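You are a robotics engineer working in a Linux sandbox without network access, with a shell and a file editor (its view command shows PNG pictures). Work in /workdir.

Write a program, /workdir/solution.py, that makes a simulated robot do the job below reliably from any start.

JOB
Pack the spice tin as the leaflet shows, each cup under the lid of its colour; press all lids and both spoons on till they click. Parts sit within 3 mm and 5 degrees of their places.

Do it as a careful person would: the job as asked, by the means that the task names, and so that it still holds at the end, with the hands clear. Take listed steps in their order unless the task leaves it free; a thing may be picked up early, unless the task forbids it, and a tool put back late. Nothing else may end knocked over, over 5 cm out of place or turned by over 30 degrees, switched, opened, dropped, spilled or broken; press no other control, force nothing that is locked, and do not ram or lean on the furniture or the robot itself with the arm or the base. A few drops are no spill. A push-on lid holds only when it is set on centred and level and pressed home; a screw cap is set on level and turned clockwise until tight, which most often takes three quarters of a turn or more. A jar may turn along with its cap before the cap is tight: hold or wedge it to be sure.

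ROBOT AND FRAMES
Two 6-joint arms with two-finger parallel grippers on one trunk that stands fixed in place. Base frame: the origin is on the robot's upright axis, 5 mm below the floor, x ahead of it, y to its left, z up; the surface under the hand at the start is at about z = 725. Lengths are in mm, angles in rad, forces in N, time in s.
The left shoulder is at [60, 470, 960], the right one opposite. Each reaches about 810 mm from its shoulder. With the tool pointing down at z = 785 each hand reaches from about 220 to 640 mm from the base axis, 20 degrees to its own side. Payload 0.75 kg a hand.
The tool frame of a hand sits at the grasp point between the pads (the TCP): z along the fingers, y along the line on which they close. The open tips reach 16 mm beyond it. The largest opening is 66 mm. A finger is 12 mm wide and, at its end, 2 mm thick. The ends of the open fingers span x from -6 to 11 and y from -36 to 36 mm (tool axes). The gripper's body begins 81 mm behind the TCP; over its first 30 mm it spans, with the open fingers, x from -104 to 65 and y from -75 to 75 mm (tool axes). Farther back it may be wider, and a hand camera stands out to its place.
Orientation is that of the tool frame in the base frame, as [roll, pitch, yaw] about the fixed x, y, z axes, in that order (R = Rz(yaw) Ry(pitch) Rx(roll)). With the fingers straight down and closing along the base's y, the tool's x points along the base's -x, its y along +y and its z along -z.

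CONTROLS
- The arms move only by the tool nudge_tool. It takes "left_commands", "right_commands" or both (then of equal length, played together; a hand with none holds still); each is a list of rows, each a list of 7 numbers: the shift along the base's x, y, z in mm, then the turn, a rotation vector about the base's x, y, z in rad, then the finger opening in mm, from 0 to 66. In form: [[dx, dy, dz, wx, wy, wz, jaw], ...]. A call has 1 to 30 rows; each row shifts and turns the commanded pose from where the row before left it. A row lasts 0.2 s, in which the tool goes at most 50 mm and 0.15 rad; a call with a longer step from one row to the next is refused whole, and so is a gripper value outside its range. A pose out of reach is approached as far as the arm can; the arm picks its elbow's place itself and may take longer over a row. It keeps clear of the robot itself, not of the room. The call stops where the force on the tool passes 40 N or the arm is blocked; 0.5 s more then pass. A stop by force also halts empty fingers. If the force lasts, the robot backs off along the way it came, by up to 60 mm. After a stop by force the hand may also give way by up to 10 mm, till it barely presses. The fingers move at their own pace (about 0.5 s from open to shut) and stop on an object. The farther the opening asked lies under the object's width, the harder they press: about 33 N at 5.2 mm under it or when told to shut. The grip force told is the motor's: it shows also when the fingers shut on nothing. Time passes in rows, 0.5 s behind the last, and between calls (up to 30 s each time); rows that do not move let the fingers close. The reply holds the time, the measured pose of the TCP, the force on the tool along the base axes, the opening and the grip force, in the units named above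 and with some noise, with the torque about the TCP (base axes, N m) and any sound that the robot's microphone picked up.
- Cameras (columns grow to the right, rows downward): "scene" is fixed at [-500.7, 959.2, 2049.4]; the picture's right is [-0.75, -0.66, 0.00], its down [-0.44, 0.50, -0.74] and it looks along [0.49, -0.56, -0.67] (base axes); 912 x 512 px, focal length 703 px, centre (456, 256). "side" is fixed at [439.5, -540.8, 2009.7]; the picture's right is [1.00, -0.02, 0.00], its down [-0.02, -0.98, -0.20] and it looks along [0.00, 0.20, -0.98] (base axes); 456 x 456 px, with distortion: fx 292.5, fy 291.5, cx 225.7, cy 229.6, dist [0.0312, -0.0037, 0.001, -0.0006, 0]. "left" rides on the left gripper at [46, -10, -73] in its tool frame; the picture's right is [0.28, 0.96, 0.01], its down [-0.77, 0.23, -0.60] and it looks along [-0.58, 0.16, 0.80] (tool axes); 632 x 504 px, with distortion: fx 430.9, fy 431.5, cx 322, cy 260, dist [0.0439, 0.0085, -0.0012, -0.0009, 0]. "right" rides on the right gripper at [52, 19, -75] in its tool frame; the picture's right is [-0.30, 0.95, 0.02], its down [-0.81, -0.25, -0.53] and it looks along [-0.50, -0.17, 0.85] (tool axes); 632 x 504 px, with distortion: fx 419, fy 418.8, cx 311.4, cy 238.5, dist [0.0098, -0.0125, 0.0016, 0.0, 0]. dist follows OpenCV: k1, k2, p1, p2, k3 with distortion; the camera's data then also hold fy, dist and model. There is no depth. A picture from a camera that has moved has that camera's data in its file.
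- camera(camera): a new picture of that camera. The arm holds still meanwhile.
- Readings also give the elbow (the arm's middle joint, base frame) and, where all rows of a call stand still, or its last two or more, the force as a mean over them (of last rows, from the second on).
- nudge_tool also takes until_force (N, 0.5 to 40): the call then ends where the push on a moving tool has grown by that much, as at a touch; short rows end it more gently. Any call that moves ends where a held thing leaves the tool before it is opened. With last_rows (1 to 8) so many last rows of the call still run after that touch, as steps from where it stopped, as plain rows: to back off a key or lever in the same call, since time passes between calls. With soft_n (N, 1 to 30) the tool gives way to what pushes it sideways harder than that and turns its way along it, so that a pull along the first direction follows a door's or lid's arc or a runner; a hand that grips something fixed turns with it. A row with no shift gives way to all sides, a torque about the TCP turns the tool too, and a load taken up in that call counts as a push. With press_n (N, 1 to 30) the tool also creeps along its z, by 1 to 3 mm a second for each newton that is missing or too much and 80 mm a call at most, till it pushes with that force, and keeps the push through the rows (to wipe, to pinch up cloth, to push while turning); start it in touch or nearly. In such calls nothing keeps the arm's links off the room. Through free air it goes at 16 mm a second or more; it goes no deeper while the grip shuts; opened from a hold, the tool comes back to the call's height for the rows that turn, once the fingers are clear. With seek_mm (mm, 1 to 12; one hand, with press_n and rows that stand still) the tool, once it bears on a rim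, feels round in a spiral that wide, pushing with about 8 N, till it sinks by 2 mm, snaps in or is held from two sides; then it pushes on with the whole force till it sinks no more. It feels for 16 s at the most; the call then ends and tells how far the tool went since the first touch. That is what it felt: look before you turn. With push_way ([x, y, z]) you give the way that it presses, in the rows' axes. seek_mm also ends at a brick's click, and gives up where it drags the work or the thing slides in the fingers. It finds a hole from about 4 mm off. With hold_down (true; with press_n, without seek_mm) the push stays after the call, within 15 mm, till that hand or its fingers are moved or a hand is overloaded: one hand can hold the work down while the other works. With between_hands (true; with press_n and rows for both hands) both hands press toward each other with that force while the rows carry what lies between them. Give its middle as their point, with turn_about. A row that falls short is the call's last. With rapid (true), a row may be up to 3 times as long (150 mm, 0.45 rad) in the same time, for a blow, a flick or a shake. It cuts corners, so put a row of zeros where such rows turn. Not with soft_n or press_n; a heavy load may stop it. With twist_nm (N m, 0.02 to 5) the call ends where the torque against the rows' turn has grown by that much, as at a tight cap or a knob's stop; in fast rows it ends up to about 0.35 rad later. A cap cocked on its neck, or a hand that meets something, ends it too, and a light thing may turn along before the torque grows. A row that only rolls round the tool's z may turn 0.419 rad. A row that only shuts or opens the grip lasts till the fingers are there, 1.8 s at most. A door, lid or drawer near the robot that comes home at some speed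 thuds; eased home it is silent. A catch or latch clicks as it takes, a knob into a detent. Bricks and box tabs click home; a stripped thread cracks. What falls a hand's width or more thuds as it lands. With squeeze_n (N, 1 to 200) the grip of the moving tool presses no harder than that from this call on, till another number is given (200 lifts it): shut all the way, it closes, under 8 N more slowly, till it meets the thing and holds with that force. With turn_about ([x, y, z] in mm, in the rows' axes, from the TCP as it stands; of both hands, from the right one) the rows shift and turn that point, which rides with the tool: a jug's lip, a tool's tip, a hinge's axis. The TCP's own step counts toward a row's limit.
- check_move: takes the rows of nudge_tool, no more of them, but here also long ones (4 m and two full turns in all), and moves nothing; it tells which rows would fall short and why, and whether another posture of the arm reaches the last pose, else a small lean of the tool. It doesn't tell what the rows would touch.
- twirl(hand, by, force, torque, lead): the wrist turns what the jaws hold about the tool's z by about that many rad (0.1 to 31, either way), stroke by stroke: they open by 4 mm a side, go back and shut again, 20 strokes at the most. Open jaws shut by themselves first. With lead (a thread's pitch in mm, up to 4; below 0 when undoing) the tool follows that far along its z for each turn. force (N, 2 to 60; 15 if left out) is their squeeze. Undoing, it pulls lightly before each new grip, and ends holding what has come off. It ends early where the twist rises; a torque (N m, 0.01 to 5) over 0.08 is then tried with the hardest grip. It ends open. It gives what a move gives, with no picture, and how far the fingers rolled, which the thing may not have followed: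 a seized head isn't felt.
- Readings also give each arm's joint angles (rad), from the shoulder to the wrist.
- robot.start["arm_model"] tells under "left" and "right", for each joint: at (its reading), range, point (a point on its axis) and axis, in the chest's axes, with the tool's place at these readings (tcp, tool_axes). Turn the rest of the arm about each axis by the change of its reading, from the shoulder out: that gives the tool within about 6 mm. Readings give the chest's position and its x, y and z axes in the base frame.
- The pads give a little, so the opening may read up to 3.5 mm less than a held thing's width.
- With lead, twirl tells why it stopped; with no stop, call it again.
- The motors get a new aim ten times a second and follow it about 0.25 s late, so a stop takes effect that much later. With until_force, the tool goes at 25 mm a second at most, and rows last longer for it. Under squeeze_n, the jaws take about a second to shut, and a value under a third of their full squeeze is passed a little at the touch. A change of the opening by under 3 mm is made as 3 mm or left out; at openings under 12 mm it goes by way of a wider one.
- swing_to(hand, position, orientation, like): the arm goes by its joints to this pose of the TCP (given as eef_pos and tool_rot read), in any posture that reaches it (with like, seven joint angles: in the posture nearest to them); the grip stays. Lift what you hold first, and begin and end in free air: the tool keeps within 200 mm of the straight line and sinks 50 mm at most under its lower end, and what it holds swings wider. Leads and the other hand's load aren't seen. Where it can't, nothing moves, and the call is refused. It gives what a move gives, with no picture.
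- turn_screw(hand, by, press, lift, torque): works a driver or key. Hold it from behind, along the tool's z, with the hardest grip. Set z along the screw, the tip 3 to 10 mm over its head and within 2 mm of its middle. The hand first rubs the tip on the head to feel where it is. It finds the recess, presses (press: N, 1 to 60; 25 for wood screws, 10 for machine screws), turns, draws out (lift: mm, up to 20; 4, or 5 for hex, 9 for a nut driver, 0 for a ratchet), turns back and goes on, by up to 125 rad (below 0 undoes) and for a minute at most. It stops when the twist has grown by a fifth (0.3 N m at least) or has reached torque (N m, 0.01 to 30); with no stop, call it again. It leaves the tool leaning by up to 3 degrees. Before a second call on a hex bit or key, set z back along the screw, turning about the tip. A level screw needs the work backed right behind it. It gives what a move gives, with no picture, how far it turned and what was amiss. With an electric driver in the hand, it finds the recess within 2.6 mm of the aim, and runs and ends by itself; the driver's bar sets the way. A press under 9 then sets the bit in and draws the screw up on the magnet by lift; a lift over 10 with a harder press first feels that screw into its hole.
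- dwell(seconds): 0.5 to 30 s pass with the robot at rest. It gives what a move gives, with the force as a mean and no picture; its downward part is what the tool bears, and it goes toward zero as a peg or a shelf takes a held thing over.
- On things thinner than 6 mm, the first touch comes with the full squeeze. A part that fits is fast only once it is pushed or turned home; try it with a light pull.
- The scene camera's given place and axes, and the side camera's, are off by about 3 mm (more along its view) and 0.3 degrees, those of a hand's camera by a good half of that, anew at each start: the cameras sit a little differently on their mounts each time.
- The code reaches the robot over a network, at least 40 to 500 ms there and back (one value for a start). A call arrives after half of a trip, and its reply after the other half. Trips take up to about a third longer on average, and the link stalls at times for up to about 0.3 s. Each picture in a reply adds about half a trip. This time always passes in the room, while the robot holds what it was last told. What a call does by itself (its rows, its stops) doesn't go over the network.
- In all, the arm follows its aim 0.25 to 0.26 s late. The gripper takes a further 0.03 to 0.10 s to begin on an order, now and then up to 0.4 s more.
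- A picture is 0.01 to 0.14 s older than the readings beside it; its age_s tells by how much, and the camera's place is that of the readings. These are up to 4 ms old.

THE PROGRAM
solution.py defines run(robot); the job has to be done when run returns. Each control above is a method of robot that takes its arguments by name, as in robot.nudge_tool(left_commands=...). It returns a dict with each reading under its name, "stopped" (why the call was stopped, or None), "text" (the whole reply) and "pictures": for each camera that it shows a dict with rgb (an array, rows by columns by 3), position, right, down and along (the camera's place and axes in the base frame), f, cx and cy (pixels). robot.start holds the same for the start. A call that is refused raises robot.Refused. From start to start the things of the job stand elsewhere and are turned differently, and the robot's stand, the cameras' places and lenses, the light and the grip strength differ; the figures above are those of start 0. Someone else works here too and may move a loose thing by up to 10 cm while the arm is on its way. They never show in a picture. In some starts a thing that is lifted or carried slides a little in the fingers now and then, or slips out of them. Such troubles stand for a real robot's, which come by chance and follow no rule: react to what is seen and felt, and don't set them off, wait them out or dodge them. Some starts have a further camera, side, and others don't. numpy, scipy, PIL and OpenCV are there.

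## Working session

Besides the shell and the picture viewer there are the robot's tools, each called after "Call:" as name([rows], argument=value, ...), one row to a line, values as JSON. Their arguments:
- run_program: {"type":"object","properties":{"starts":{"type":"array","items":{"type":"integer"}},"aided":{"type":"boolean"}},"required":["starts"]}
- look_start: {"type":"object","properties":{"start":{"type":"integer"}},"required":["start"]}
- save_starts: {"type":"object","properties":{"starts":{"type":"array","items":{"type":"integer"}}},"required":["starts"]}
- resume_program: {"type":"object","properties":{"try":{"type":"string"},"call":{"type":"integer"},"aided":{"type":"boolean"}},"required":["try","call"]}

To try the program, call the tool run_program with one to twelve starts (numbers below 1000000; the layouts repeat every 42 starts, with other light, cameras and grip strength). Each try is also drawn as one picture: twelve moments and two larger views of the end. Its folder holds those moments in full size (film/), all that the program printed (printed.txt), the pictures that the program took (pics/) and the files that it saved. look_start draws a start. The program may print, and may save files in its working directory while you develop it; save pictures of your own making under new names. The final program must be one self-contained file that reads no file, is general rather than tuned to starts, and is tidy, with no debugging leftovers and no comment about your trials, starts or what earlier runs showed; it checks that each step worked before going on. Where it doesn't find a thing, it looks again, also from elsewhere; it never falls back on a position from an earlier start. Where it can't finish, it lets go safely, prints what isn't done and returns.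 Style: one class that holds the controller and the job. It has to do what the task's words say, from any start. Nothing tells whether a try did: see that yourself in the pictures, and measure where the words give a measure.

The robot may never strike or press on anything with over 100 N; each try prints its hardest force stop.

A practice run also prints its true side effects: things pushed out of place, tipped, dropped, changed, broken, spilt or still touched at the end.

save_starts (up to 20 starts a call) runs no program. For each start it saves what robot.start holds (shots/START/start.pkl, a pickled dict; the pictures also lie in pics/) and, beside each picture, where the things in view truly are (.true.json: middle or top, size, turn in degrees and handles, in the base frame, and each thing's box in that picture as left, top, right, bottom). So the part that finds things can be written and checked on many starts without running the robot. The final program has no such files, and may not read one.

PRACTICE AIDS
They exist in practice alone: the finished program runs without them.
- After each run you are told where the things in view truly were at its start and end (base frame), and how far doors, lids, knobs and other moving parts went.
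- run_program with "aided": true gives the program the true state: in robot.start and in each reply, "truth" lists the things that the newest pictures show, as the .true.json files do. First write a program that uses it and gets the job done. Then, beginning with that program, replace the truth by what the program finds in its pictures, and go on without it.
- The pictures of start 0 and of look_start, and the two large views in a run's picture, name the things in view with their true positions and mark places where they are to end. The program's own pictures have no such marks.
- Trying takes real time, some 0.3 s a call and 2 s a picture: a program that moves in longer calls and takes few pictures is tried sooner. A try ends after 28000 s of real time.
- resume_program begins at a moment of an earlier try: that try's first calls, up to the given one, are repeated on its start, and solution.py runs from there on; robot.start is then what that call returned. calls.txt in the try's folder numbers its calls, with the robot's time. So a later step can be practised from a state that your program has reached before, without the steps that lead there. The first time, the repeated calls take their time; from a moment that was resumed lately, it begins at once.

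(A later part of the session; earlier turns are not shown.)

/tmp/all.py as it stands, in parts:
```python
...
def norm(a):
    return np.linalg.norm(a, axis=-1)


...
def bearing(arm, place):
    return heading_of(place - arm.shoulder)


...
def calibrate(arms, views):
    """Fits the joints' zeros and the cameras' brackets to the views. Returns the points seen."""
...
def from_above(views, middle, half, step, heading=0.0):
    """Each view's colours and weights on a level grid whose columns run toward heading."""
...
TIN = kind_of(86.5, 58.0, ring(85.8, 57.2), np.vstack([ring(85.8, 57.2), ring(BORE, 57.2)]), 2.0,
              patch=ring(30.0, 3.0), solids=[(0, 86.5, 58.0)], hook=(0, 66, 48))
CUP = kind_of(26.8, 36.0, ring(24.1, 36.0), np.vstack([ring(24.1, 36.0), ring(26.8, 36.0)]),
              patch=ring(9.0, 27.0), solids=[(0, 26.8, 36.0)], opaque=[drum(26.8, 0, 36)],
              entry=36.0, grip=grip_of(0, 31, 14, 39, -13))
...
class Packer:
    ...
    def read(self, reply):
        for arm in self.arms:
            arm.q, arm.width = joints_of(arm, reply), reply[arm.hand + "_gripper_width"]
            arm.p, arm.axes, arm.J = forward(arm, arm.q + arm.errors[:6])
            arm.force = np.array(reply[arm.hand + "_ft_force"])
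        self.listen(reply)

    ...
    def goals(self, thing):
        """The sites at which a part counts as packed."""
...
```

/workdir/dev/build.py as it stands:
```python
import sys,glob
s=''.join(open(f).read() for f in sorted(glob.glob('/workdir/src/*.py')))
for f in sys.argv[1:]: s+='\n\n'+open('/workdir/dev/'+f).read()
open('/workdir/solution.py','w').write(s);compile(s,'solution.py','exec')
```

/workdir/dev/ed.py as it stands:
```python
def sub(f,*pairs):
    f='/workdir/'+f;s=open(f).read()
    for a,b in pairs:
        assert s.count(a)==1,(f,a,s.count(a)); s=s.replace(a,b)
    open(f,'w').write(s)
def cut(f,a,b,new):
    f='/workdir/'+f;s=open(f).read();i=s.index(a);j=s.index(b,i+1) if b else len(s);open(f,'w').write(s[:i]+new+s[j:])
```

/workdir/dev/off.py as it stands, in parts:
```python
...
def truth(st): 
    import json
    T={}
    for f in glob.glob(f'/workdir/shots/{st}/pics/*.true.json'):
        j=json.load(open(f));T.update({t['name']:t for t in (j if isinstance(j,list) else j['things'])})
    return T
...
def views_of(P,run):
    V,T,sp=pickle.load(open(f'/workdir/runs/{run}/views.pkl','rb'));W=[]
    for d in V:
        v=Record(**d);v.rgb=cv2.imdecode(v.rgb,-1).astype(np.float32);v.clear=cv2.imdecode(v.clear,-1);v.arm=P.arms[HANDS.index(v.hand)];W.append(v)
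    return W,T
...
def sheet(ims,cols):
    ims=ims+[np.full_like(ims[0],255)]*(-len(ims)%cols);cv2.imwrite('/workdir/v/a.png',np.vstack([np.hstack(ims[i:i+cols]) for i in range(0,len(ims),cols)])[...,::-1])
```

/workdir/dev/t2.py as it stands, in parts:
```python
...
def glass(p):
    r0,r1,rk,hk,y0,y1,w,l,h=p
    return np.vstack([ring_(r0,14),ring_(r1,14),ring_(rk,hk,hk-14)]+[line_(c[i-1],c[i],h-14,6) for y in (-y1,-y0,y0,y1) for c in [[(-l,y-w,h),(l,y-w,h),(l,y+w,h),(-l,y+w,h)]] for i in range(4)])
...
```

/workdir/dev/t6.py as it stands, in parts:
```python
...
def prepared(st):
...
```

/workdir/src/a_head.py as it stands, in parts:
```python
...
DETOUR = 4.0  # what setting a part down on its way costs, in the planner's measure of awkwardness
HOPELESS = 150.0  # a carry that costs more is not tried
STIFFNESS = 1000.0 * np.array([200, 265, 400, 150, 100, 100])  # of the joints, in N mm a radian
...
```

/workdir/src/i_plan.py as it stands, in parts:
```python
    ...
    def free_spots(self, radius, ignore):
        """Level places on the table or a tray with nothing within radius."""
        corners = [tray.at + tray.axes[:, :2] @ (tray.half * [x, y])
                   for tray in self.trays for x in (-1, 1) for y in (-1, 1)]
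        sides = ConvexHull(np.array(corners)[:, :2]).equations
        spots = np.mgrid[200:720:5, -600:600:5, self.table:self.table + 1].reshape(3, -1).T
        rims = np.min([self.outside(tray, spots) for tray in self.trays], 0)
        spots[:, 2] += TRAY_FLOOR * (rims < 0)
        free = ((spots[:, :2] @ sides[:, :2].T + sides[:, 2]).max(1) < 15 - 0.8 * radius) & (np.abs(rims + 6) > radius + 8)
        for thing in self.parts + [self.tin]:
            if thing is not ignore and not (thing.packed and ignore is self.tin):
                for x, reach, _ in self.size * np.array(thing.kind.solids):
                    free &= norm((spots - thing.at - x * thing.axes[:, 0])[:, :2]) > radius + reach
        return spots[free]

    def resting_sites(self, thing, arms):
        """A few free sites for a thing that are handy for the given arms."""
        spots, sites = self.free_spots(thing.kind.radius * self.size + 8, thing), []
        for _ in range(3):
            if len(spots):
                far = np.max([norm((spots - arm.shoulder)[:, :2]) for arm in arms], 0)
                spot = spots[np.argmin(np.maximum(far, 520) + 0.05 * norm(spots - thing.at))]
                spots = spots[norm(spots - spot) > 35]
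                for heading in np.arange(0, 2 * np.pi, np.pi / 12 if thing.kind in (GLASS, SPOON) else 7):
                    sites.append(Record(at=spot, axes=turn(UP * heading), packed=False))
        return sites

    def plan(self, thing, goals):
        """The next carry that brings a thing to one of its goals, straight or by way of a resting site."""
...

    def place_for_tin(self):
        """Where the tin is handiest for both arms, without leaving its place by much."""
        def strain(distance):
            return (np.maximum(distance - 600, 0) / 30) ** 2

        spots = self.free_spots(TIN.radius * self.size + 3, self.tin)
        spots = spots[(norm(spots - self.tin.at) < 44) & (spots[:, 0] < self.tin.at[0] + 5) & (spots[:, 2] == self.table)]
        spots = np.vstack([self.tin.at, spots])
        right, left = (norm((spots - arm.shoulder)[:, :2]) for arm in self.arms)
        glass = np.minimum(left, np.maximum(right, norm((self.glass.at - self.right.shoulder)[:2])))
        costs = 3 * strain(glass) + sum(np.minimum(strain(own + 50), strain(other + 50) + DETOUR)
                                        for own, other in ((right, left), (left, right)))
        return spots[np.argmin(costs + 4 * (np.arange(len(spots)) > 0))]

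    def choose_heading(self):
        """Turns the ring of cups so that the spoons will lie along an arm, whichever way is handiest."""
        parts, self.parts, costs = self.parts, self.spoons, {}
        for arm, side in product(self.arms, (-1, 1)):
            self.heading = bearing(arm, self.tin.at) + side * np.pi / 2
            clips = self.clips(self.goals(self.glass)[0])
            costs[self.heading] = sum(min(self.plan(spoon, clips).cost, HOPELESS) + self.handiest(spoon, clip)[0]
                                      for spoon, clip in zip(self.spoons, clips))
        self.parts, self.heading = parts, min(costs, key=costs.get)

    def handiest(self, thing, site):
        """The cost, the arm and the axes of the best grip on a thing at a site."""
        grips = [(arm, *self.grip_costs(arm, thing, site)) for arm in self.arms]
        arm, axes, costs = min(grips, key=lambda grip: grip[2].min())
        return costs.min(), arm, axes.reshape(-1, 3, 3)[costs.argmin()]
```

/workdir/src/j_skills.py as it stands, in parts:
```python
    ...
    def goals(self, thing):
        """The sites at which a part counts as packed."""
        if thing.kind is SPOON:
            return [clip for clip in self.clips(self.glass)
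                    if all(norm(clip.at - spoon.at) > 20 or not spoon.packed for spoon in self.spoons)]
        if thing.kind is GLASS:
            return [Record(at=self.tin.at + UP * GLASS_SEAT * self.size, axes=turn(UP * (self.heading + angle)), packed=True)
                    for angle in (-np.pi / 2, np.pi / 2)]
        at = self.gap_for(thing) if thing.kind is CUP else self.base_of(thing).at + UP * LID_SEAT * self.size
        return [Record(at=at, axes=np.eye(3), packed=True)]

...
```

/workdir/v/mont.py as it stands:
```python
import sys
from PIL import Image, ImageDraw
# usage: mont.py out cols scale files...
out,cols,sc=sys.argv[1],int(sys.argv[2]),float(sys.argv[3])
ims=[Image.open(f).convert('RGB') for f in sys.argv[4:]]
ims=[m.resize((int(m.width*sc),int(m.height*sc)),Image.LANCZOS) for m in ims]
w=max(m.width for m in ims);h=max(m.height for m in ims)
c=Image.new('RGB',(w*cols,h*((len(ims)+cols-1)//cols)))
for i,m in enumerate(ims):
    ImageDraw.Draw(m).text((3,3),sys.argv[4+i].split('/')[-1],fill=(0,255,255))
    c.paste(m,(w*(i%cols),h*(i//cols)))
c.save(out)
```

```bash
cd /workdir && python dev/build.py && time python dev/t6.py 23 24 9 12 28 19 38 8 10 25 36 11
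```

```text
23 [655. 699.] [-42.  12.] [633. 662.] heading -138 1 [array([109., 128.]), array([111., 202.])]
   r2/42/553 r0/18/547 r4/30/570 r6/54/569 r7/54/583 r6/48/582 r6/36/585
   l3/48/567 l4/48/569 l5/6/542>r1/36/548 l7/6/542>r3/48/563 l4/48/571 l1/36/548 l1/36/546
   l4/48/572 l5/42/566 l6/42/566
24 [645. 763.] [-40.  14.] [622. 726.] heading -51 1 [array([117., 132.]), array([109., 197.])]
   r1/36/553 r6/42/572 r4/48/576 r6/48/576 r7/42/567 r1/24/538 r1/18/552
   l6/30/549>r1/36/550 l6/30/549>r1/36/552 l8/24/537>r4/48/572 l8/18/550>r4/48/571 l5/48/580 l6/30/549>r1/30/519 l6/36/537>r1/30/519
   l60/30/498>l55/78/581 l12/24/573>r5/30/551 l12/24/575>r5/30/551
9 [640. 668.] [-40.  14.] [623. 631.] heading -139 1 [array([122., 120.]), array([113., 203.])]
   r1/36/555 r0/12/549 r2/24/562 r5/42/573 r5/54/575 r5/48/574 r5/30/585
   l2/42/547 l2/42/550 l5/48/583 l5/48/582 l2/42/549 l0/18/551 l0/18/551
   l2/42/549 l3/30/560 l4/30/560
12 [634. 688.] [-39.  19.] [619. 649.] heading -139 2 [array([123., 119.]), array([123., 223.])]
   r1/36/551 r0/12/540 r1/24/558 r4/48/566 r6/54/576 r5/48/573 r3/36/574
   l2/48/554 l2/48/556 l6/12/501>r2/42/519 l6/0/526>r2/48/550 l2/48/556 l1/24/552 l1/24/552
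   l3/48/555 l4/42/553 l8/0/518>l4/42/553
28 [627. 651.] [-27.  12.] [617. 624.] heading -41 1 [array([116., 122.]), array([120., 213.])]
   r1/36/549 r4/48/578 r4/48/576 r5/54/566 r4/42/570 r0/18/538 r0/12/550
   l1/36/553 l6/54/574 l2/48/552 l1/24/543 l0/12/546 l1/30/546 l3/48/566
   l2/36/554 l3/12/574 l818/0/493>r804/78/454>r2/24/557
19 [613. 647.] [-34.   8.] [596. 619.] heading -142 1 [array([114., 130.]), array([121., 218.])]
   r1/24/551 r0/6/532 r0/12/550 r2/42/563 r2/48/562 r3/42/562 r2/24/567
   l1/36/548 l1/36/550 l4/48/575 l4/48/574 l1/36/550 l0/12/549 l0/12/549
   l1/36/549 l3/30/548 l2/30/548
38 [626. 614.] [-40.  -8.] [595. 595.] heading -38 0 [array([122., 121.]), array([109., 198.])]
   r1/24/550 r3/42/564 r2/48/550 r3/42/566 r4/30/573 r0/6/542 r1/0/554
   l1/24/548 l2/48/551 l1/30/551 l0/12/538 l0/6/536 l0/18/549 l2/42/549
   l1/24/551 l1/0/555 rinf/42/674
8 [602. 701.] [-34.  23.] [594. 661.] heading -141 1 [array([110., 129.]), array([110., 200.])]
   r1/24/549 r0/0/545 r1/18/550 r2/42/559 r2/48/555 r3/42/568 r2/24/558
   l3/48/567 l3/48/568 l23/66/581 l23/66/580 l3/48/568 l1/36/546 l1/30/558
   l3/48/567 l7/42/566 l5/42/566
10 [690. 604.] [-38.  21.] [683. 562.] heading -134 0 [array([117., 128.]), array([109., 199.])]
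   r6/54/583 r3/36/564 r13/48/574>l6/54/510 r13/48/574>l6/54/536 r15/48/574>l7/54/511 r17/48/574>l9/54/571 r18/48/574>l10/54/574
   l0/12/540 l0/12/542 l1/30/548 l1/30/548 l0/12/542 l0/0/521 l0/0/521
   l0/12/542 l1/6/542 l1/6/542
25 [611. 804.] [-42. -10.] [570. 785.] heading -56 1 [array([110., 137.]), array([123., 223.])]
   r0/12/549 r1/36/540 r1/36/556 r2/36/559 r2/18/560 r0/6/512 r0/6/513
   rinf/42/646 rinf/42/653 rinf/42/699 rinf/42/695 l60/78/583 rinf/42/594 rinf/42/599
   l17/24/536>r12/60/473 r5/42/474 r6/24/538>r0/6/550
36 [446. 802.] [0. 0.] [446. 802.] heading 122 1 [array([117., 133.]), array([116., 210.])]
   r0/0/450 r0/0/450 r0/0/402 r0/0/402 r0/0/450 r0/0/498 r0/0/498
   l6/48/552>r0/0/450 l6/48/552>r0/0/453 l6/48/552>r0/0/403 l6/48/552>r0/0/403 l6/48/552>r0/0/453 l6/48/552>r0/0/499 l6/48/552>r0/0/499
   r2/36/435 r5/36/392 r0/6/455
11 [477. 579.] [0. 0.] [477. 579.] heading 150 3 [array([116., 123.]), array([121., 219.])]
   r0/0/480 r0/12/473 r0/24/476 r0/0/431 r0/0/481 r0/0/530 r0/0/530
   l1/18/545 l0/0/538 l1/18/553 l2/42/549 l2/42/549 l1/18/542 l0/0/531
   l0/18/547 r550/60/433>r0/0/499 r529/54/392>r0/0/499
real	1m1.215s
user	0m58.364s
sys	0m3.008s
```

View /workdir/v/a.png

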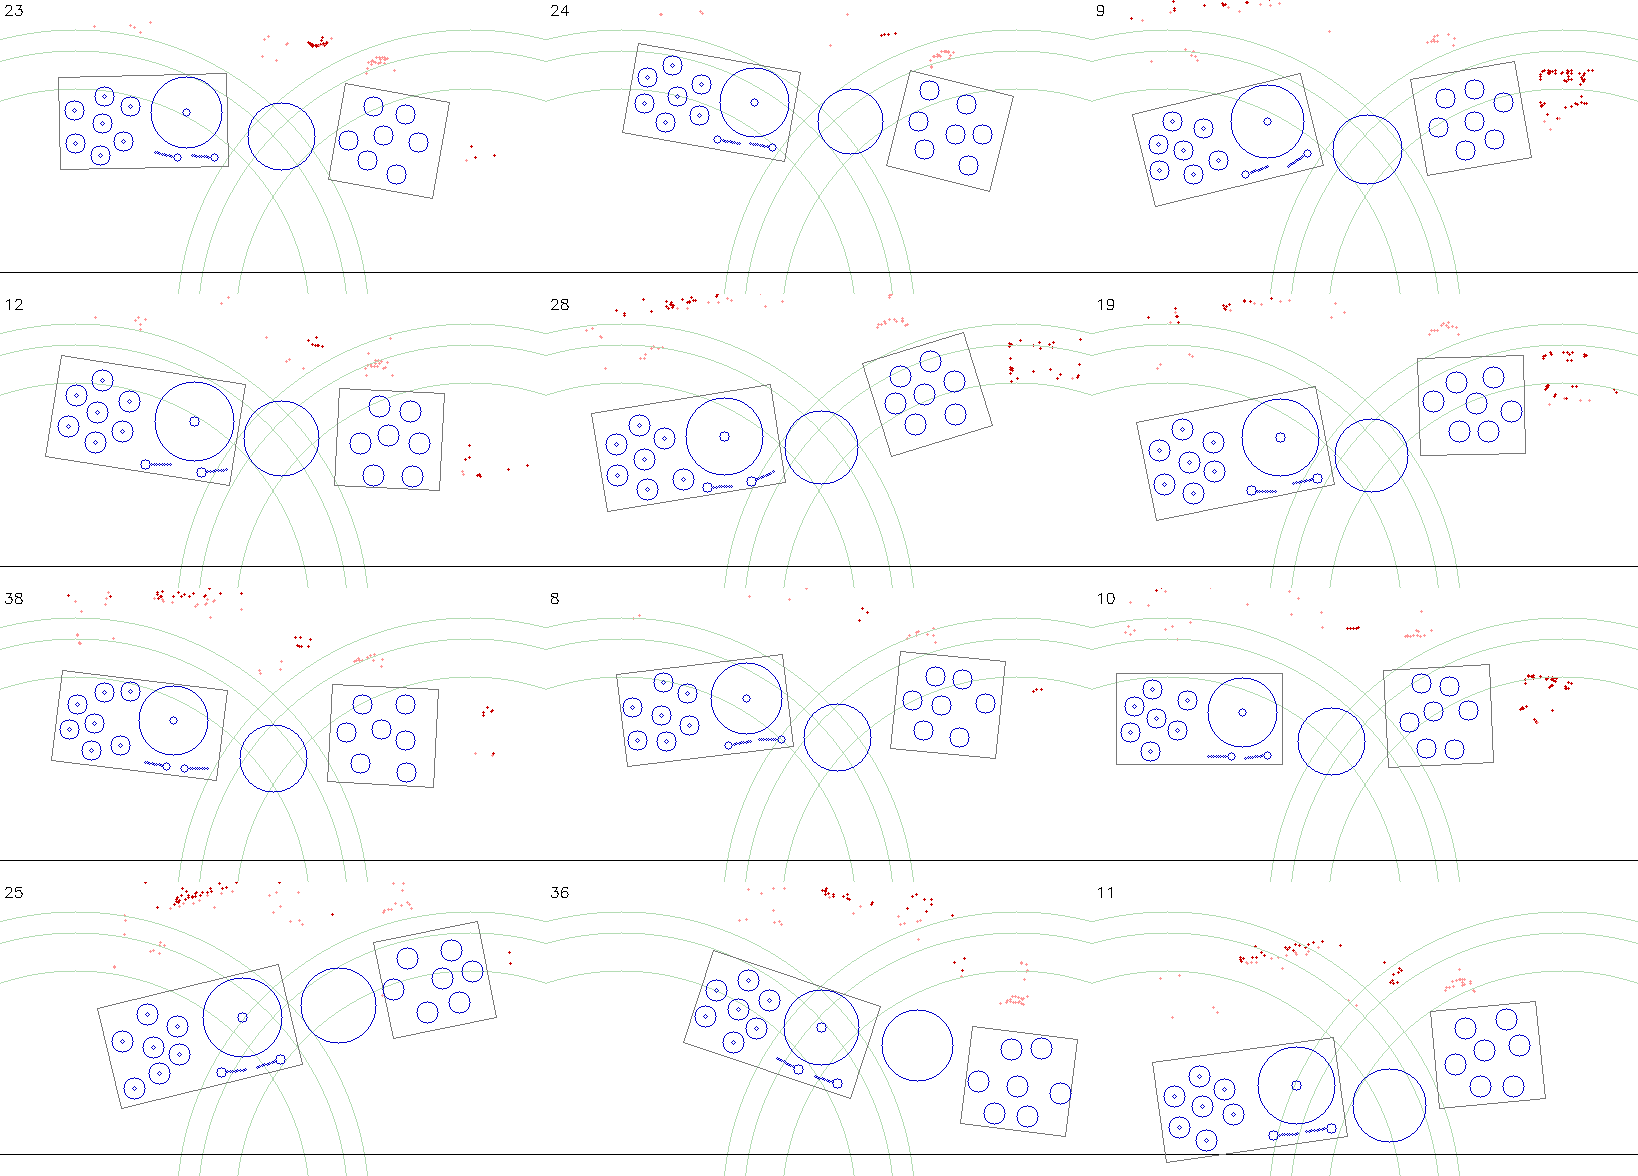

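```bash
cd /workdir && ls shots/25/pics shots/24/pics && python v/mont.py v/b.png 2 1.0 shots/25/pics/000_scene.png shots/24/pics/000_scene.png shots/27/pics/000_scene.png shots/0/pics/000_scene.png; cat runs/028_start35/printed.txt | tail -30; ls runs/028_start35
```

```text
shots/24/pics:
000_left.json
000_left.png
000_left.true.json
000_right.json
000_right.png
000_right.true.json
000_scene.json
000_scene.png
000_scene.true.json
000_side.json
000_side.png
000_side.true.json

shots/25/pics:
000_left.json
000_left.png
000_left.true.json
000_right.json
000_right.png
000_right.true.json
000_scene.json
000_scene.png
000_scene.true.json
000_side.json
000_side.png
000_side.true.json
5.732903486739874 right True [ 0.2 -0.4 -0.9]
== saved 494 grasped t 805.5
== saved 502 brought t 822.9
[293.1 -60.5 785.5] [ 0.2 -0.4 -0.9]
== saved 505 over t 825.5
5 [0.2 0.2 0.2] [1.8 4.8 6.1]
3 [-0.2 -0.5  0.7] [0.9 1.3 6.9]
1 [-0.2 -0.7  0.4] [2.8 5.2 6.4]
-1 [-0.  -1.   2.1] [2.1 2.3 9.1]
  ! 510 {'heard': 'snap'}
-3 [-0.8 -1.   2.6] [ 2.3  1.9 14.2]
[-0.7 -0.8  0.1]
== saved 513 pressed t 832.3
== saved 517 done t 837.2
calls.txt
film
film.png
fit_487_1.jpg
fit_496_1.jpg
fit_499_1.jpg
fit_499_2.jpg
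fit_511_1.jpg
fit_513_1.jpg
pics
printed.txt
solution.py
state_494.pkl
state_502.pkl
state_505.pkl
state_513.pkl
state_517.pkl
trace.txt
view_487.pkl
view_496.pkl
view_499.pkl
view_505.pkl
view_511.pkl
view_513.pkl
view_517.pkl
```

View /workdir/v/b.png

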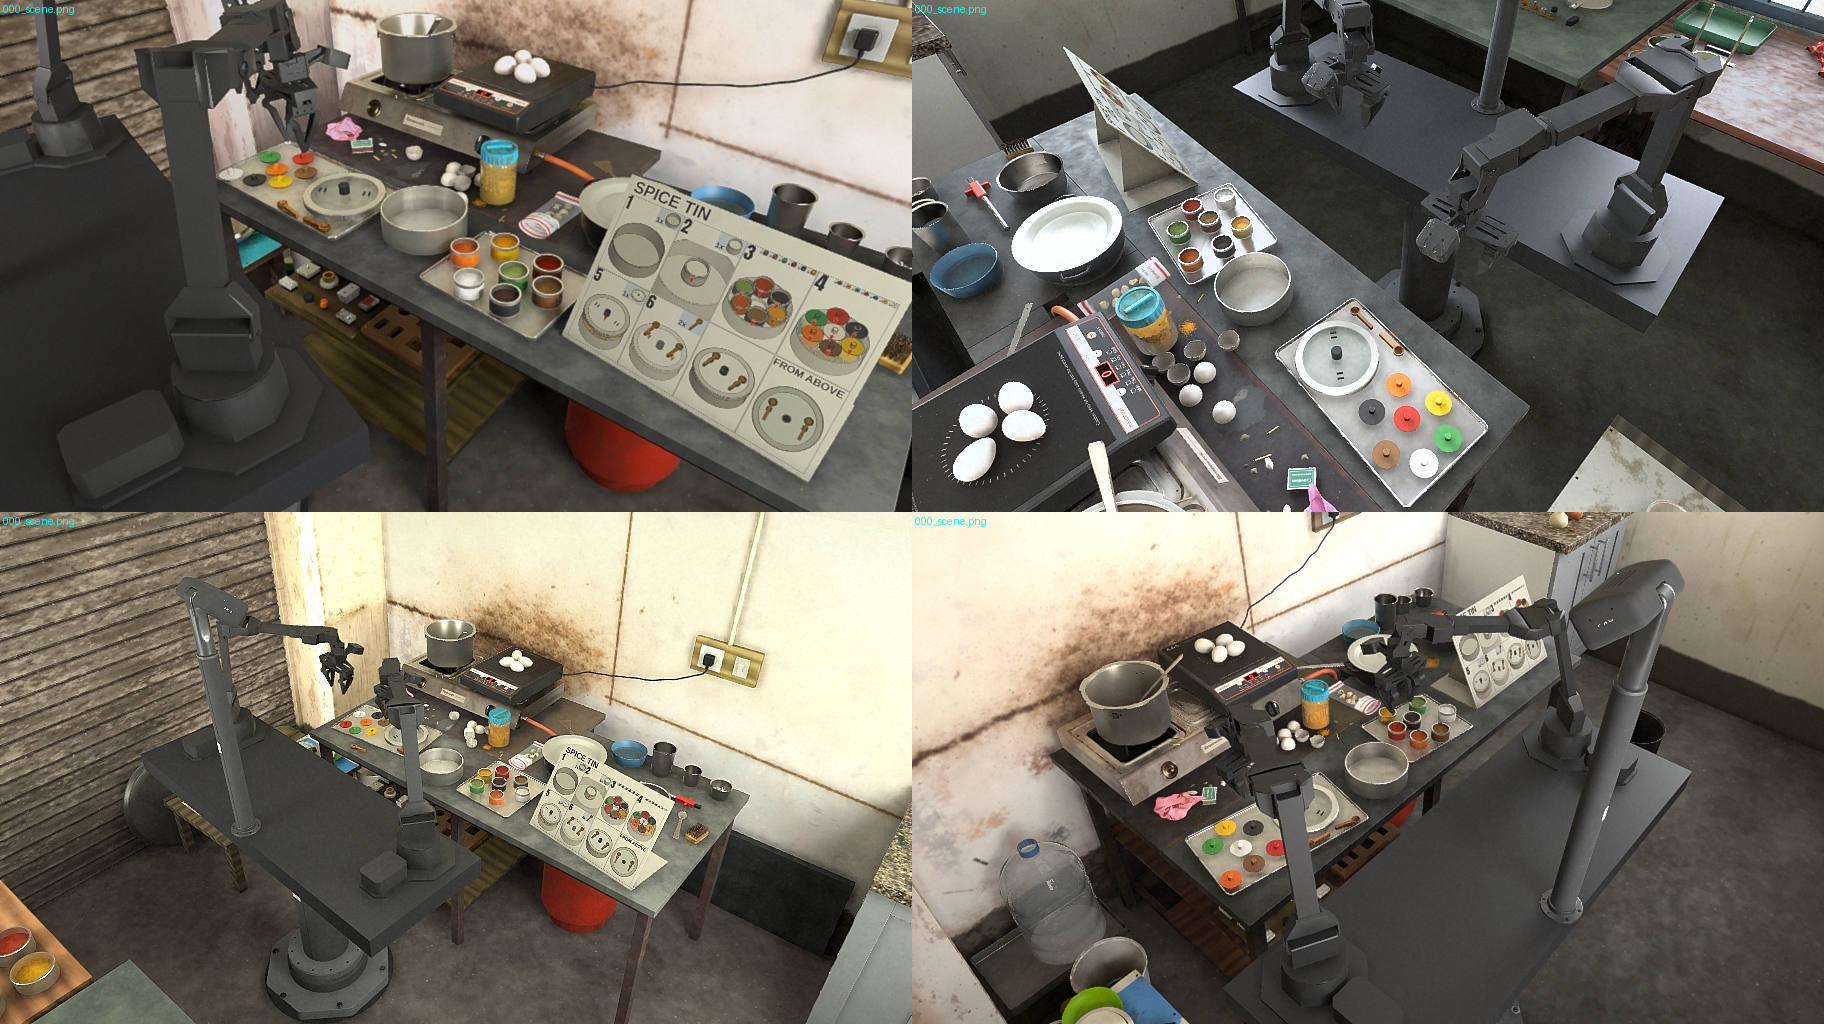

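```bash
cd /workdir && cat > /tmp/q.py <<'E'
exec(open('/workdir/dev/off.py').read())
R,L=np.array([60,-470]),np.array([60,470])
print(sorted(truth(25)))
rows=[]
for st in range(40):
    T=truth(st);g=lambda n:np.array(T[n]['centre'][:2]) if n in T else np.full(2,np.nan)
    t,gl=g('round spice tin'),g('glass tin lid')
    rows.append((min(norm(t-L),max(norm(gl-R),norm(t-R))),st,t,norm(t-R),norm(t-L),norm(gl-R),norm(gl-L),norm(gl-t),T['round spice tin']['size'][0] if 'round spice tin' in T else 0))
for r in sorted(rows,key=lambda r:-np.nan_to_num(r[0])): print('need %.0f st %d tin %s tR %.0f tL %.0f gR %.0f gL %.0f g-t %.0f size %.0f'%r)
E
python /tmp/q.py
```

```text
['black cup lid', 'brown cup lid', 'cardamom cup', 'chilli cup', 'cumin cup', 'glass tin lid', 'green cup lid', 'masala cup', 'mustard cup', 'orange cup lid', 'red cup lid', 'round spice tin', 'salt cup', 'turmeric cup', 'white cup lid', 'yellow cup lid']
need 761 st 24 tin [583. -83.] tR 651 tL 761 gR 819 gL 610 g-t 242 size 161
need 735 st 27 tin [ 510. -111.] tR 576 tL 735 gR 818 gL 618 g-t 276 size 164
need 733 st 16 tin [ 492. -122.] tR 555 tL 733 gR 734 gL 618 g-t 211 size 168
need 720 st 18 tin [ 494. -105.] tR 567 tL 720 gR 723 gL 536 g-t 231 size 180
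need 713 st 21 tin [503. -89.] tR 584 tL 713 gR 818 gL 580 g-t 272 size 163
need 709 st 25 tin [ 585. -143.] tR 619 tL 807 gR 709 gL 602 g-t 229 size 182
need 707 st 26 tin [ 468. -157.] tR 514 tL 748 gR 707 gL 622 g-t 225 size 186
need 707 st 23 tin [551. -38.] tR 654 tL 707 gR 840 gL 576 g-t 238 size 164
need 705 st 14 tin [ 505. -150.] tR 548 tL 763 gR 705 gL 616 g-t 213 size 169
need 702 st 0 tin [ 425. -130.] tR 499 tL 702 gR 703 gL 563 g-t 230 size 173
need 699 st 6 tin [496. -83.] tR 583 tL 704 gR 699 gL 503 g-t 219 size 182
need 695 st 31 tin [ 422. -123.] tR 501 tL 695 gR 739 gL 595 g-t 249 size 181
need 691 st 8 tin [505. -58.] tR 606 tL 691 gR 821 gL 576 g-t 246 size 164
need 690 st 22 tin [ 501. -170.] tR 533 tL 777 gR 690 gL 621 g-t 219 size 183
need 685 st 7 tin [ 506. -163.] tR 541 tL 774 gR 685 gL 611 g-t 214 size 182
need 684 st 12 tin [523. -34.] tR 636 tL 684 gR 808 gL 541 g-t 225 size 182
need 680 st 20 tin [ 424. -104.] tR 516 tL 680 gR 713 gL 567 g-t 214 size 164
need 676 st 3 tin [448. -84.] tR 547 tL 676 gR 690 gL 501 g-t 206 size 168
need 675 st 13 tin [ 366. -167.] tR 431 tL 707 gR 675 gL 530 g-t 268 size 174
need 668 st 1 tin [470. -58.] tR 581 tL 668 gR 734 gL 466 g-t 235 size 182
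need 667 st 9 tin [514. -19.] tR 640 tL 667 gR 850 gL 535 g-t 252 size 168
need 655 st 15 tin [435. -67.] tR 550 tL 655 gR 693 gL 452 g-t 222 size 181
need 650 st 28 tin [487. -20.] tR 620 tL 650 gR 815 gL 494 g-t 243 size 177
need 649 st 32 tin [394. -87.] tR 508 tL 649 gR 718 gL 528 g-t 223 size 183
need 646 st 19 tin [481. -20.] tR 616 tL 646 gR 798 gL 504 g-t 224 size 178
need 626 st 36 tin [ 436. -239.] tR 441 tL 803 gR 626 gL 640 g-t 235 size 173
need 622 st 2 tin [ 434. -210.] tR 455 tL 776 gR 622 gL 639 g-t 204 size 161
need 617 st 38 tin [466.   6.] tR 626 tL 617 gR 839 gL 514 g-t 234 size 162
need 612 st 17 tin [422. -23.] tR 575 tL 612 gR 767 gL 509 g-t 205 size 169
need 606 st 10 tin [505.  59.] tR 691 tL 606 gR 898 gL 509 g-t 234 size 162
need 603 st 35 tin [346. -61.] tR 499 tL 603 gR 712 gL 450 g-t 227 size 168
need 598 st 39 tin [395. -25.] tR 557 tL 598 gR 756 gL 462 g-t 218 size 182
need 585 st 5 tin [438.  24.] tR 622 tL 585 gR 820 gL 433 g-t 234 size 161
need 578 st 11 tin [294. -59.] tR 473 tL 578 gR 692 gL 416 g-t 227 size 180
need 573 st 30 tin [471.  71.] tR 679 tL 573 gR 833 gL 414 g-t 212 size 167
need 572 st 37 tin [431.  35.] tR 627 tL 572 gR 824 gL 453 g-t 219 size 170
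need 567 st 29 tin [457.  65.] tR 666 tL 567 gR 891 gL 489 g-t 238 size 170
need 563 st 33 tin [387.  12.] tR 582 tL 563 gR 780 gL 412 g-t 221 size 169
need 547 st 4 tin [395.  37.] tR 608 tL 547 gR 812 gL 397 g-t 230 size 167
need 534 st 34 tin [376.  39.] tR 599 tL 534 gR 831 gL 367 g-t 257 size 172
```

```bash
cd /workdir && ls runs/029_start24 | head -20; tail -3 runs/029_start24/calls.txt | cut -c1-200; cat > /tmp/e.py <<'E'
exec(open('/workdir/dev/ed.py').read())
cut('src/i_plan.py','    def place_for_tin','    def handiest','''    def place_for_tin(self):
        """Where the tin is handiest for both arms, without leaving its place by more than it must."""
        def strain(distance):
            return (np.maximum(distance - 600, 0) / 30) ** 2 + (np.maximum(distance - 680, 0) / 8) ** 2

        def distances(places):
            return [norm((places - arm.shoulder)[..., :2]) for arm in self.arms]

        spots = self.free_spots(TIN.radius * self.size + 3, self.tin)
        spots = spots[(norm(spots - self.tin.at) < SHIFT) & (spots[:, 0] < self.tin.at[0] + 5) & (spots[:, 2] == self.table)]
        spots, rests = np.vstack([self.tin.at, spots]), self.free_spots(CUP.radius * self.size + 6, self.tin)
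        covered = norm(spots[:, None] - rests) < (TIN.radius + CUP.radius) * self.size + 10
        relay = DETOUR + np.where(covered, np.inf, sum(map(strain, distances(rests)))).min(1)
        right, left = distances(spots)
        costs = 2 * np.minimum(strain(left), strain(np.maximum(right, distances(self.glass.at)[0] - 20)))
        for (own, other), ahead in product(((right, left), (left, right)), (0, 50)):
            costs += np.minimum(strain(own + ahead), strain(other + ahead) + relay)
        return spots[np.argmin(costs + 3 * (np.arange(len(spots)) > 0) + 4 * (norm(spots - self.tin.at) > 42))]

    def choose_heading(self):
        """Turns the ring of cups so that the spoons will lie along an arm, whichever way is handiest."""
        parts, self.parts, choices = self.parts, self.spoons, []
        for arm, side, spoons in product(self.arms, (-1, 1), (self.spoons, self.spoons[::-1])):
            self.heading = bearing(arm, self.tin.at) + side * np.pi / 2
            clips = self.clips(self.goals(self.glass)[0])
            cost = sum(min(self.plan(spoon, [clip]).cost, HOPELESS + self.handiest(spoon, clip)[0])
                       for spoon, clip in zip(spoons, clips))
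            choices.append((cost, self.heading, spoons))
        self.parts, (_, self.heading, self.spoons) = parts, min(choices, key=lambda choice: choice[0])

''')
sub('src/i_plan.py',('''            return [clip for clip in self.clips(self.glass)
                    if all(norm(clip.at - spoon.at) > 20 or not spoon.packed for spoon in self.spoons)]
''','''            return [self.clips(self.glass)[self.spoons.index(thing)]]
'''),("self.free_spots(thing.kind.radius * self.size + 8, thing)","self.free_spots(thing.kind.radius * self.size + 6, thing)"),
("15 - 0.8 * radius) & (np.abs(rims + 6) > radius + 8)","15 - 0.7 * radius) & (np.abs(rims + 6) > radius + 6)"))
sub('src/a_head.py',("HOPELESS = 150.0","SHIFT = 90.0  # the farthest that the tin is drawn toward the arms\nHOPELESS = 150.0"))
E
python /tmp/e.py; time python dev/t6.py 23 24 9 12 28 19 38 8 10 25 36 11
```

```text
calls.txt
film
film.png
pics
printed.txt
solution.py
state_66.pkl
trace.txt
views.pkl
64 140.1 s camera
65 144.4 s nudge_tool
66 144.5 s cameraTraceback (most recent call last):
  File "/tmp/e.py", line 33, in <module>
    sub('src/i_plan.py',('''            return [clip for clip in self.clips(self.glass)
    ~~~^^^^^^^^^^^^^^^^^^^^^^^^^^^^^^^^^^^^^^^^^^^^^^^^^^^^^^^^^^^^^^^^^^^^^^^^^^^^^^^^
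                        if all(norm(clip.at - spoon.at) > 20 or not spoon.packed for spoon in self.spoons)]
                        ^^^^^^^^^^^^^^^^^^^^^^^^^^^^^^^^^^^^^^^^^^^^^^^^^^^^^^^^^^^^^^^^^^^^^^^^^^^^^^^^^^^
    ''','''            return [self.clips(self.glass)[self.spoons.index(thing)]]
    ^^^^^^^^^^^^^^^^^^^^^^^^^^^^^^^^^^^^^^^^^^^^^^^^^^^^^^^^^^^^^^^^^^^^^^^^^^^^
    '''),("self.free_spots(thing.kind.radius * self.size + 8, thing)","self.free_spots(thing.kind.radius * self.size + 6, thing)"),
    ^^^^^^^^^^^^^^^^^^^^^^^^^^^^^^^^^^^^^^^^^^^^^^^^^^^^^^^^^^^^^^^^^^^^^^^^^^^^^^^^^^^^^^^^^^^^^^^^^^^^^^^^^^^^^^^^^^^^^^^^^^^^^^^
    ("15 - 0.8 * radius) & (np.abs(rims + 6) > radius + 8)","15 - 0.7 * radius) & (np.abs(rims + 6) > radius + 6)"))
    ^^^^^^^^^^^^^^^^^^^^^^^^^^^^^^^^^^^^^^^^^^^^^^^^^^^^^^^^^^^^^^^^^^^^^^^^^^^^^^^^^^^^^^^^^^^^^^^^^^^^^^^^^^^^^^^^
  File "<string>", line 4, in sub
AssertionError: ('/workdir/src/i_plan.py', '            return [clip for clip in self.clips(self.glass)\n                    if all(norm(clip.at - spoon.at) > 20 or not spoon.packed for spoon in self.spoons)]\n', 0)
Traceback (most recent call last):
  File "/workdir/dev/t6.py", line 26, in <module>
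    P=prepared(st);d=lambda:np.round([norm((P.tin.at-a.shoulder)[:2]) for a in P.arms]);d0=d();p=P.place_for_tin();s=p-P.tin.at;P.tin.at=p
                                                                                                 ~~~~~~~~~~~~~~~^^
  File "/tmp/all.py", line 982, in place_for_tin
    spots = spots[(norm(spots - self.tin.at) < SHIFT) & (spots[:, 0] < self.tin.at[0] + 5) & (spots[:, 2] == self.table)]
                                               ^^^^^
NameError: name 'SHIFT' is not defined

real	0m0.683s
user	0m0.794s
sys	0m0.068s
```

```bash
cd /workdir && cat > /tmp/e.py <<'E'
exec(open('/workdir/dev/ed.py').read())
sub('src/j_skills.py',('''            return [clip for clip in self.clips(self.glass)
                    if all(norm(clip.at - spoon.at) > 20 or not spoon.packed for spoon in self.spoons)]
''','''            return [self.clips(self.glass)[self.spoons.index(thing)]]
'''))
sub('src/i_plan.py',("self.free_spots(thing.kind.radius * self.size + 8, thing)","self.free_spots(thing.kind.radius * self.size + 6, thing)"),
("15 - 0.8 * radius) & (np.abs(rims + 6) > radius + 8)","15 - 0.7 * radius) & (np.abs(rims + 6) > radius + 6)"))
sub('src/a_head.py',("HOPELESS = 150.0","SHIFT = 90.0  # the farthest that the tin is drawn toward the arms\nHOPELESS = 150.0"))
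E
python /tmp/e.py; time python dev/t6.py 23 24 9 12 28 19 38 8 10 25 36 11
```

```text
23 [655. 699.] [-87.  22.] [610. 625.] heading -140 0 [array([109., 128.]), array([111., 202.])]
   r1/30/553 r0/6/549 r1/24/557 r3/48/569 r3/48/570 r4/48/561 r4/30/575
   l1/36/553 l1/36/555 l5/48/576 l4/48/575 l1/36/555 l0/18/545 l0/18/546
   l2/42/546 l3/30/554 l3/30/554
24 [645. 763.] [-85.  29.] [598. 686.] heading -141 2 [array([117., 132.]), array([109., 197.])]
   r1/24/552 r0/6/538 r1/18/558 r2/42/562 r2/48/558 r3/42/558 r2/30/553
   l6/54/580 l7/54/581 l13/24/530>r9/42/545 l13/18/542>r9/54/516 l7/54/586 l2/42/560 l2/42/559
   l6/54/580 l8/48/578 l8/48/578
9 [640. 668.] [-75.  19.] [604. 604.] heading -141 1 [array([122., 120.]), array([113., 203.])]
   r1/30/548 r0/6/543 r1/24/547 r3/48/564 r3/48/566 r4/48/557 r4/30/574
   l1/30/545 l1/30/547 l3/48/557 l3/48/556 l1/30/547 l0/12/537 l0/12/537
   l1/30/547 l2/24/547 l3/24/547
12 [634. 688.] [-84.  29.] [597. 612.] heading -142 0 [array([123., 119.]), array([123., 223.])]
   r1/24/552 r0/0/543 r0/12/545 r2/42/564 r3/48/563 r3/42/563 r2/24/568
   l1/30/553 l1/36/543 l3/48/568 l3/48/568 l1/36/543 l0/12/541 l0/12/541
   l1/36/545 l2/24/553 l4/18/566
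28 [627. 651.] [-37.  12.] [610. 618.] heading 40 1 [array([116., 122.]), array([120., 213.])]
   r1/30/554 r4/48/576 r4/42/575 r5/42/571 r0/18/521 r1/24/554 r4/42/560
   l1/36/546 l1/36/548 l0/12/547 l0/12/548 l1/36/549 l4/48/573 l4/48/572
   l1/36/547 l4/36/562 l4/30/575
19 [613. 647.] [-39.   8.] [593. 616.] heading -142 1 [array([114., 130.]), array([121., 218.])]
   r1/24/548 r0/6/528 r0/12/546 r2/42/560 r2/48/559 r3/42/559 r2/24/565
   l1/36/545 l1/36/547 l4/48/571 l4/48/571 l1/36/547 l0/12/545 l0/12/545
   l1/36/546 l3/24/557 l2/24/557
38 [626. 614.] [-40.  -8.] [595. 595.] heading -142 0 [array([122., 121.]), array([109., 198.])]
   r1/24/550 r0/6/536 r0/12/549 r2/42/560 r2/48/555 r3/42/568 r3/30/568
   l1/24/548 l1/24/550 l2/42/557 l2/42/557 l1/24/550 l0/6/542 l0/6/542
   l1/24/549 l2/18/550 l2/18/550
8 [602. 701.] [-44.  43.] [602. 640.] heading -141 2 [array([110., 129.]), array([110., 200.])]
   r1/30/545 r0/6/541 r1/18/555 r2/48/560 r2/48/563 r4/48/553 r3/30/565
   l2/42/556 l2/42/558 l6/54/580 l6/54/579 l2/42/558 l0/24/547 l1/24/548
   l2/42/557 l5/36/556 l4/36/556
10 [690. 604.] [-33.  26.] [690. 562.] heading -133 0 [array([117., 128.]), array([109., 199.])]
   r5/18/541>l1/30/505 r3/36/571 r6/24/529>l1/30/553 r5/18/541>l1/36/547 r6/18/541>l2/30/560 r7/42/495>l2/30/472 r6/18/541>l2/30/470
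   l0/12/540 l0/12/543 l1/30/548 l1/30/548 l0/12/542 l0/0/521 l0/0/521
   l0/12/542 l1/6/542 l1/6/542
25 [611. 804.] [-37. -15.] [571. 792.] heading 123 1 [array([110., 137.]), array([123., 223.])]
   r0/12/550 r1/30/554 r0/0/525 r1/30/474 r1/30/546 r1/36/557 r2/42/551
   l9/48/582>r0/12/549 l9/48/582>r0/18/540 l9/48/582>r0/0/525 l9/48/582>r0/0/526 l9/48/582>r0/18/540 l10/48/582>r1/36/551 l10/48/582>r1/36/551
   l16/24/546>r11/60/475 r9/48/531>r1/18/555 r2/24/542
36 [446. 802.] [0. 0.] [446. 802.] heading -152 2 [array([117., 133.]), array([116., 210.])]
   r0/0/450 r0/0/394 r0/0/420 r0/0/476 r0/0/505 r0/0/481 r0/0/426
   l6/42/551>r0/0/450 l6/42/551>r0/0/395 l6/42/551>r0/0/422 l6/42/551>r0/0/477 l6/42/551>r0/0/505 l6/42/551>r0/0/483 l6/42/551>r0/0/428
   r1/36/378 r1/6/399 r5/42/498
11 [477. 579.] [0. 0.] [477. 579.] heading 150 4 [array([116., 123.]), array([121., 219.])]
   r0/0/480 r0/12/473 r0/24/476 r0/0/431 r0/0/481 r0/0/530 r0/0/530
   l1/18/545 l0/0/538 l1/18/553 l2/42/549 l2/42/549 l1/18/542 l0/0/531
   l0/18/547 r550/60/443>r0/0/499 r529/54/392>r0/0/499
real	0m40.851s
user	0m40.925s
sys	0m0.108s
```

```bash
cd /workdir && cat > /tmp/q.py <<'E'
__name__='x'
exec(open('/workdir/dev/t6.py').read())
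ims=[]
for st in (24,9,12,25,23,8):
    P=prepared(st);V,T=views_of(P,f'029_start{st}')
    pts=calibrate(P.arms,V)
    c=P.tin.at.copy();half=300;step=1.0
    tot=0;W=0
    for col,w in from_above(V,c,half,step): tot=tot+col*w[...,None];W=W+w[...,None]
    im=np.ascontiguousarray(((tot/(W+1e-6)).clip(0,255)/255)**.6*255).astype(np.uint8)
    for p in pts[np.abs(pts[:,2]-P.table)<4]: cv2.circle(im,tuple(((p-c)[:2]/step+half/step).astype(int)),2,(255,0,0),-1)
    corners=np.array([t.at+t.axes[:,:2]@(t.half*[x,y]) for t in P.trays for x in(-1,1) for y in(-1,1)])
    cv2.polylines(im,[cv2.convexHull(((corners-c)[:,:2]/step+half/step).astype(np.int32))],True,(0,255,0))
    ims.append(np.ascontiguousarray(im.transpose(1,0,2)[::-1,::-1][150:]))
sheet(ims,3)
E
time python /tmp/q.py
```

```text
real	2m12.026s
user	3m50.271s
sys	0m1.481s
```

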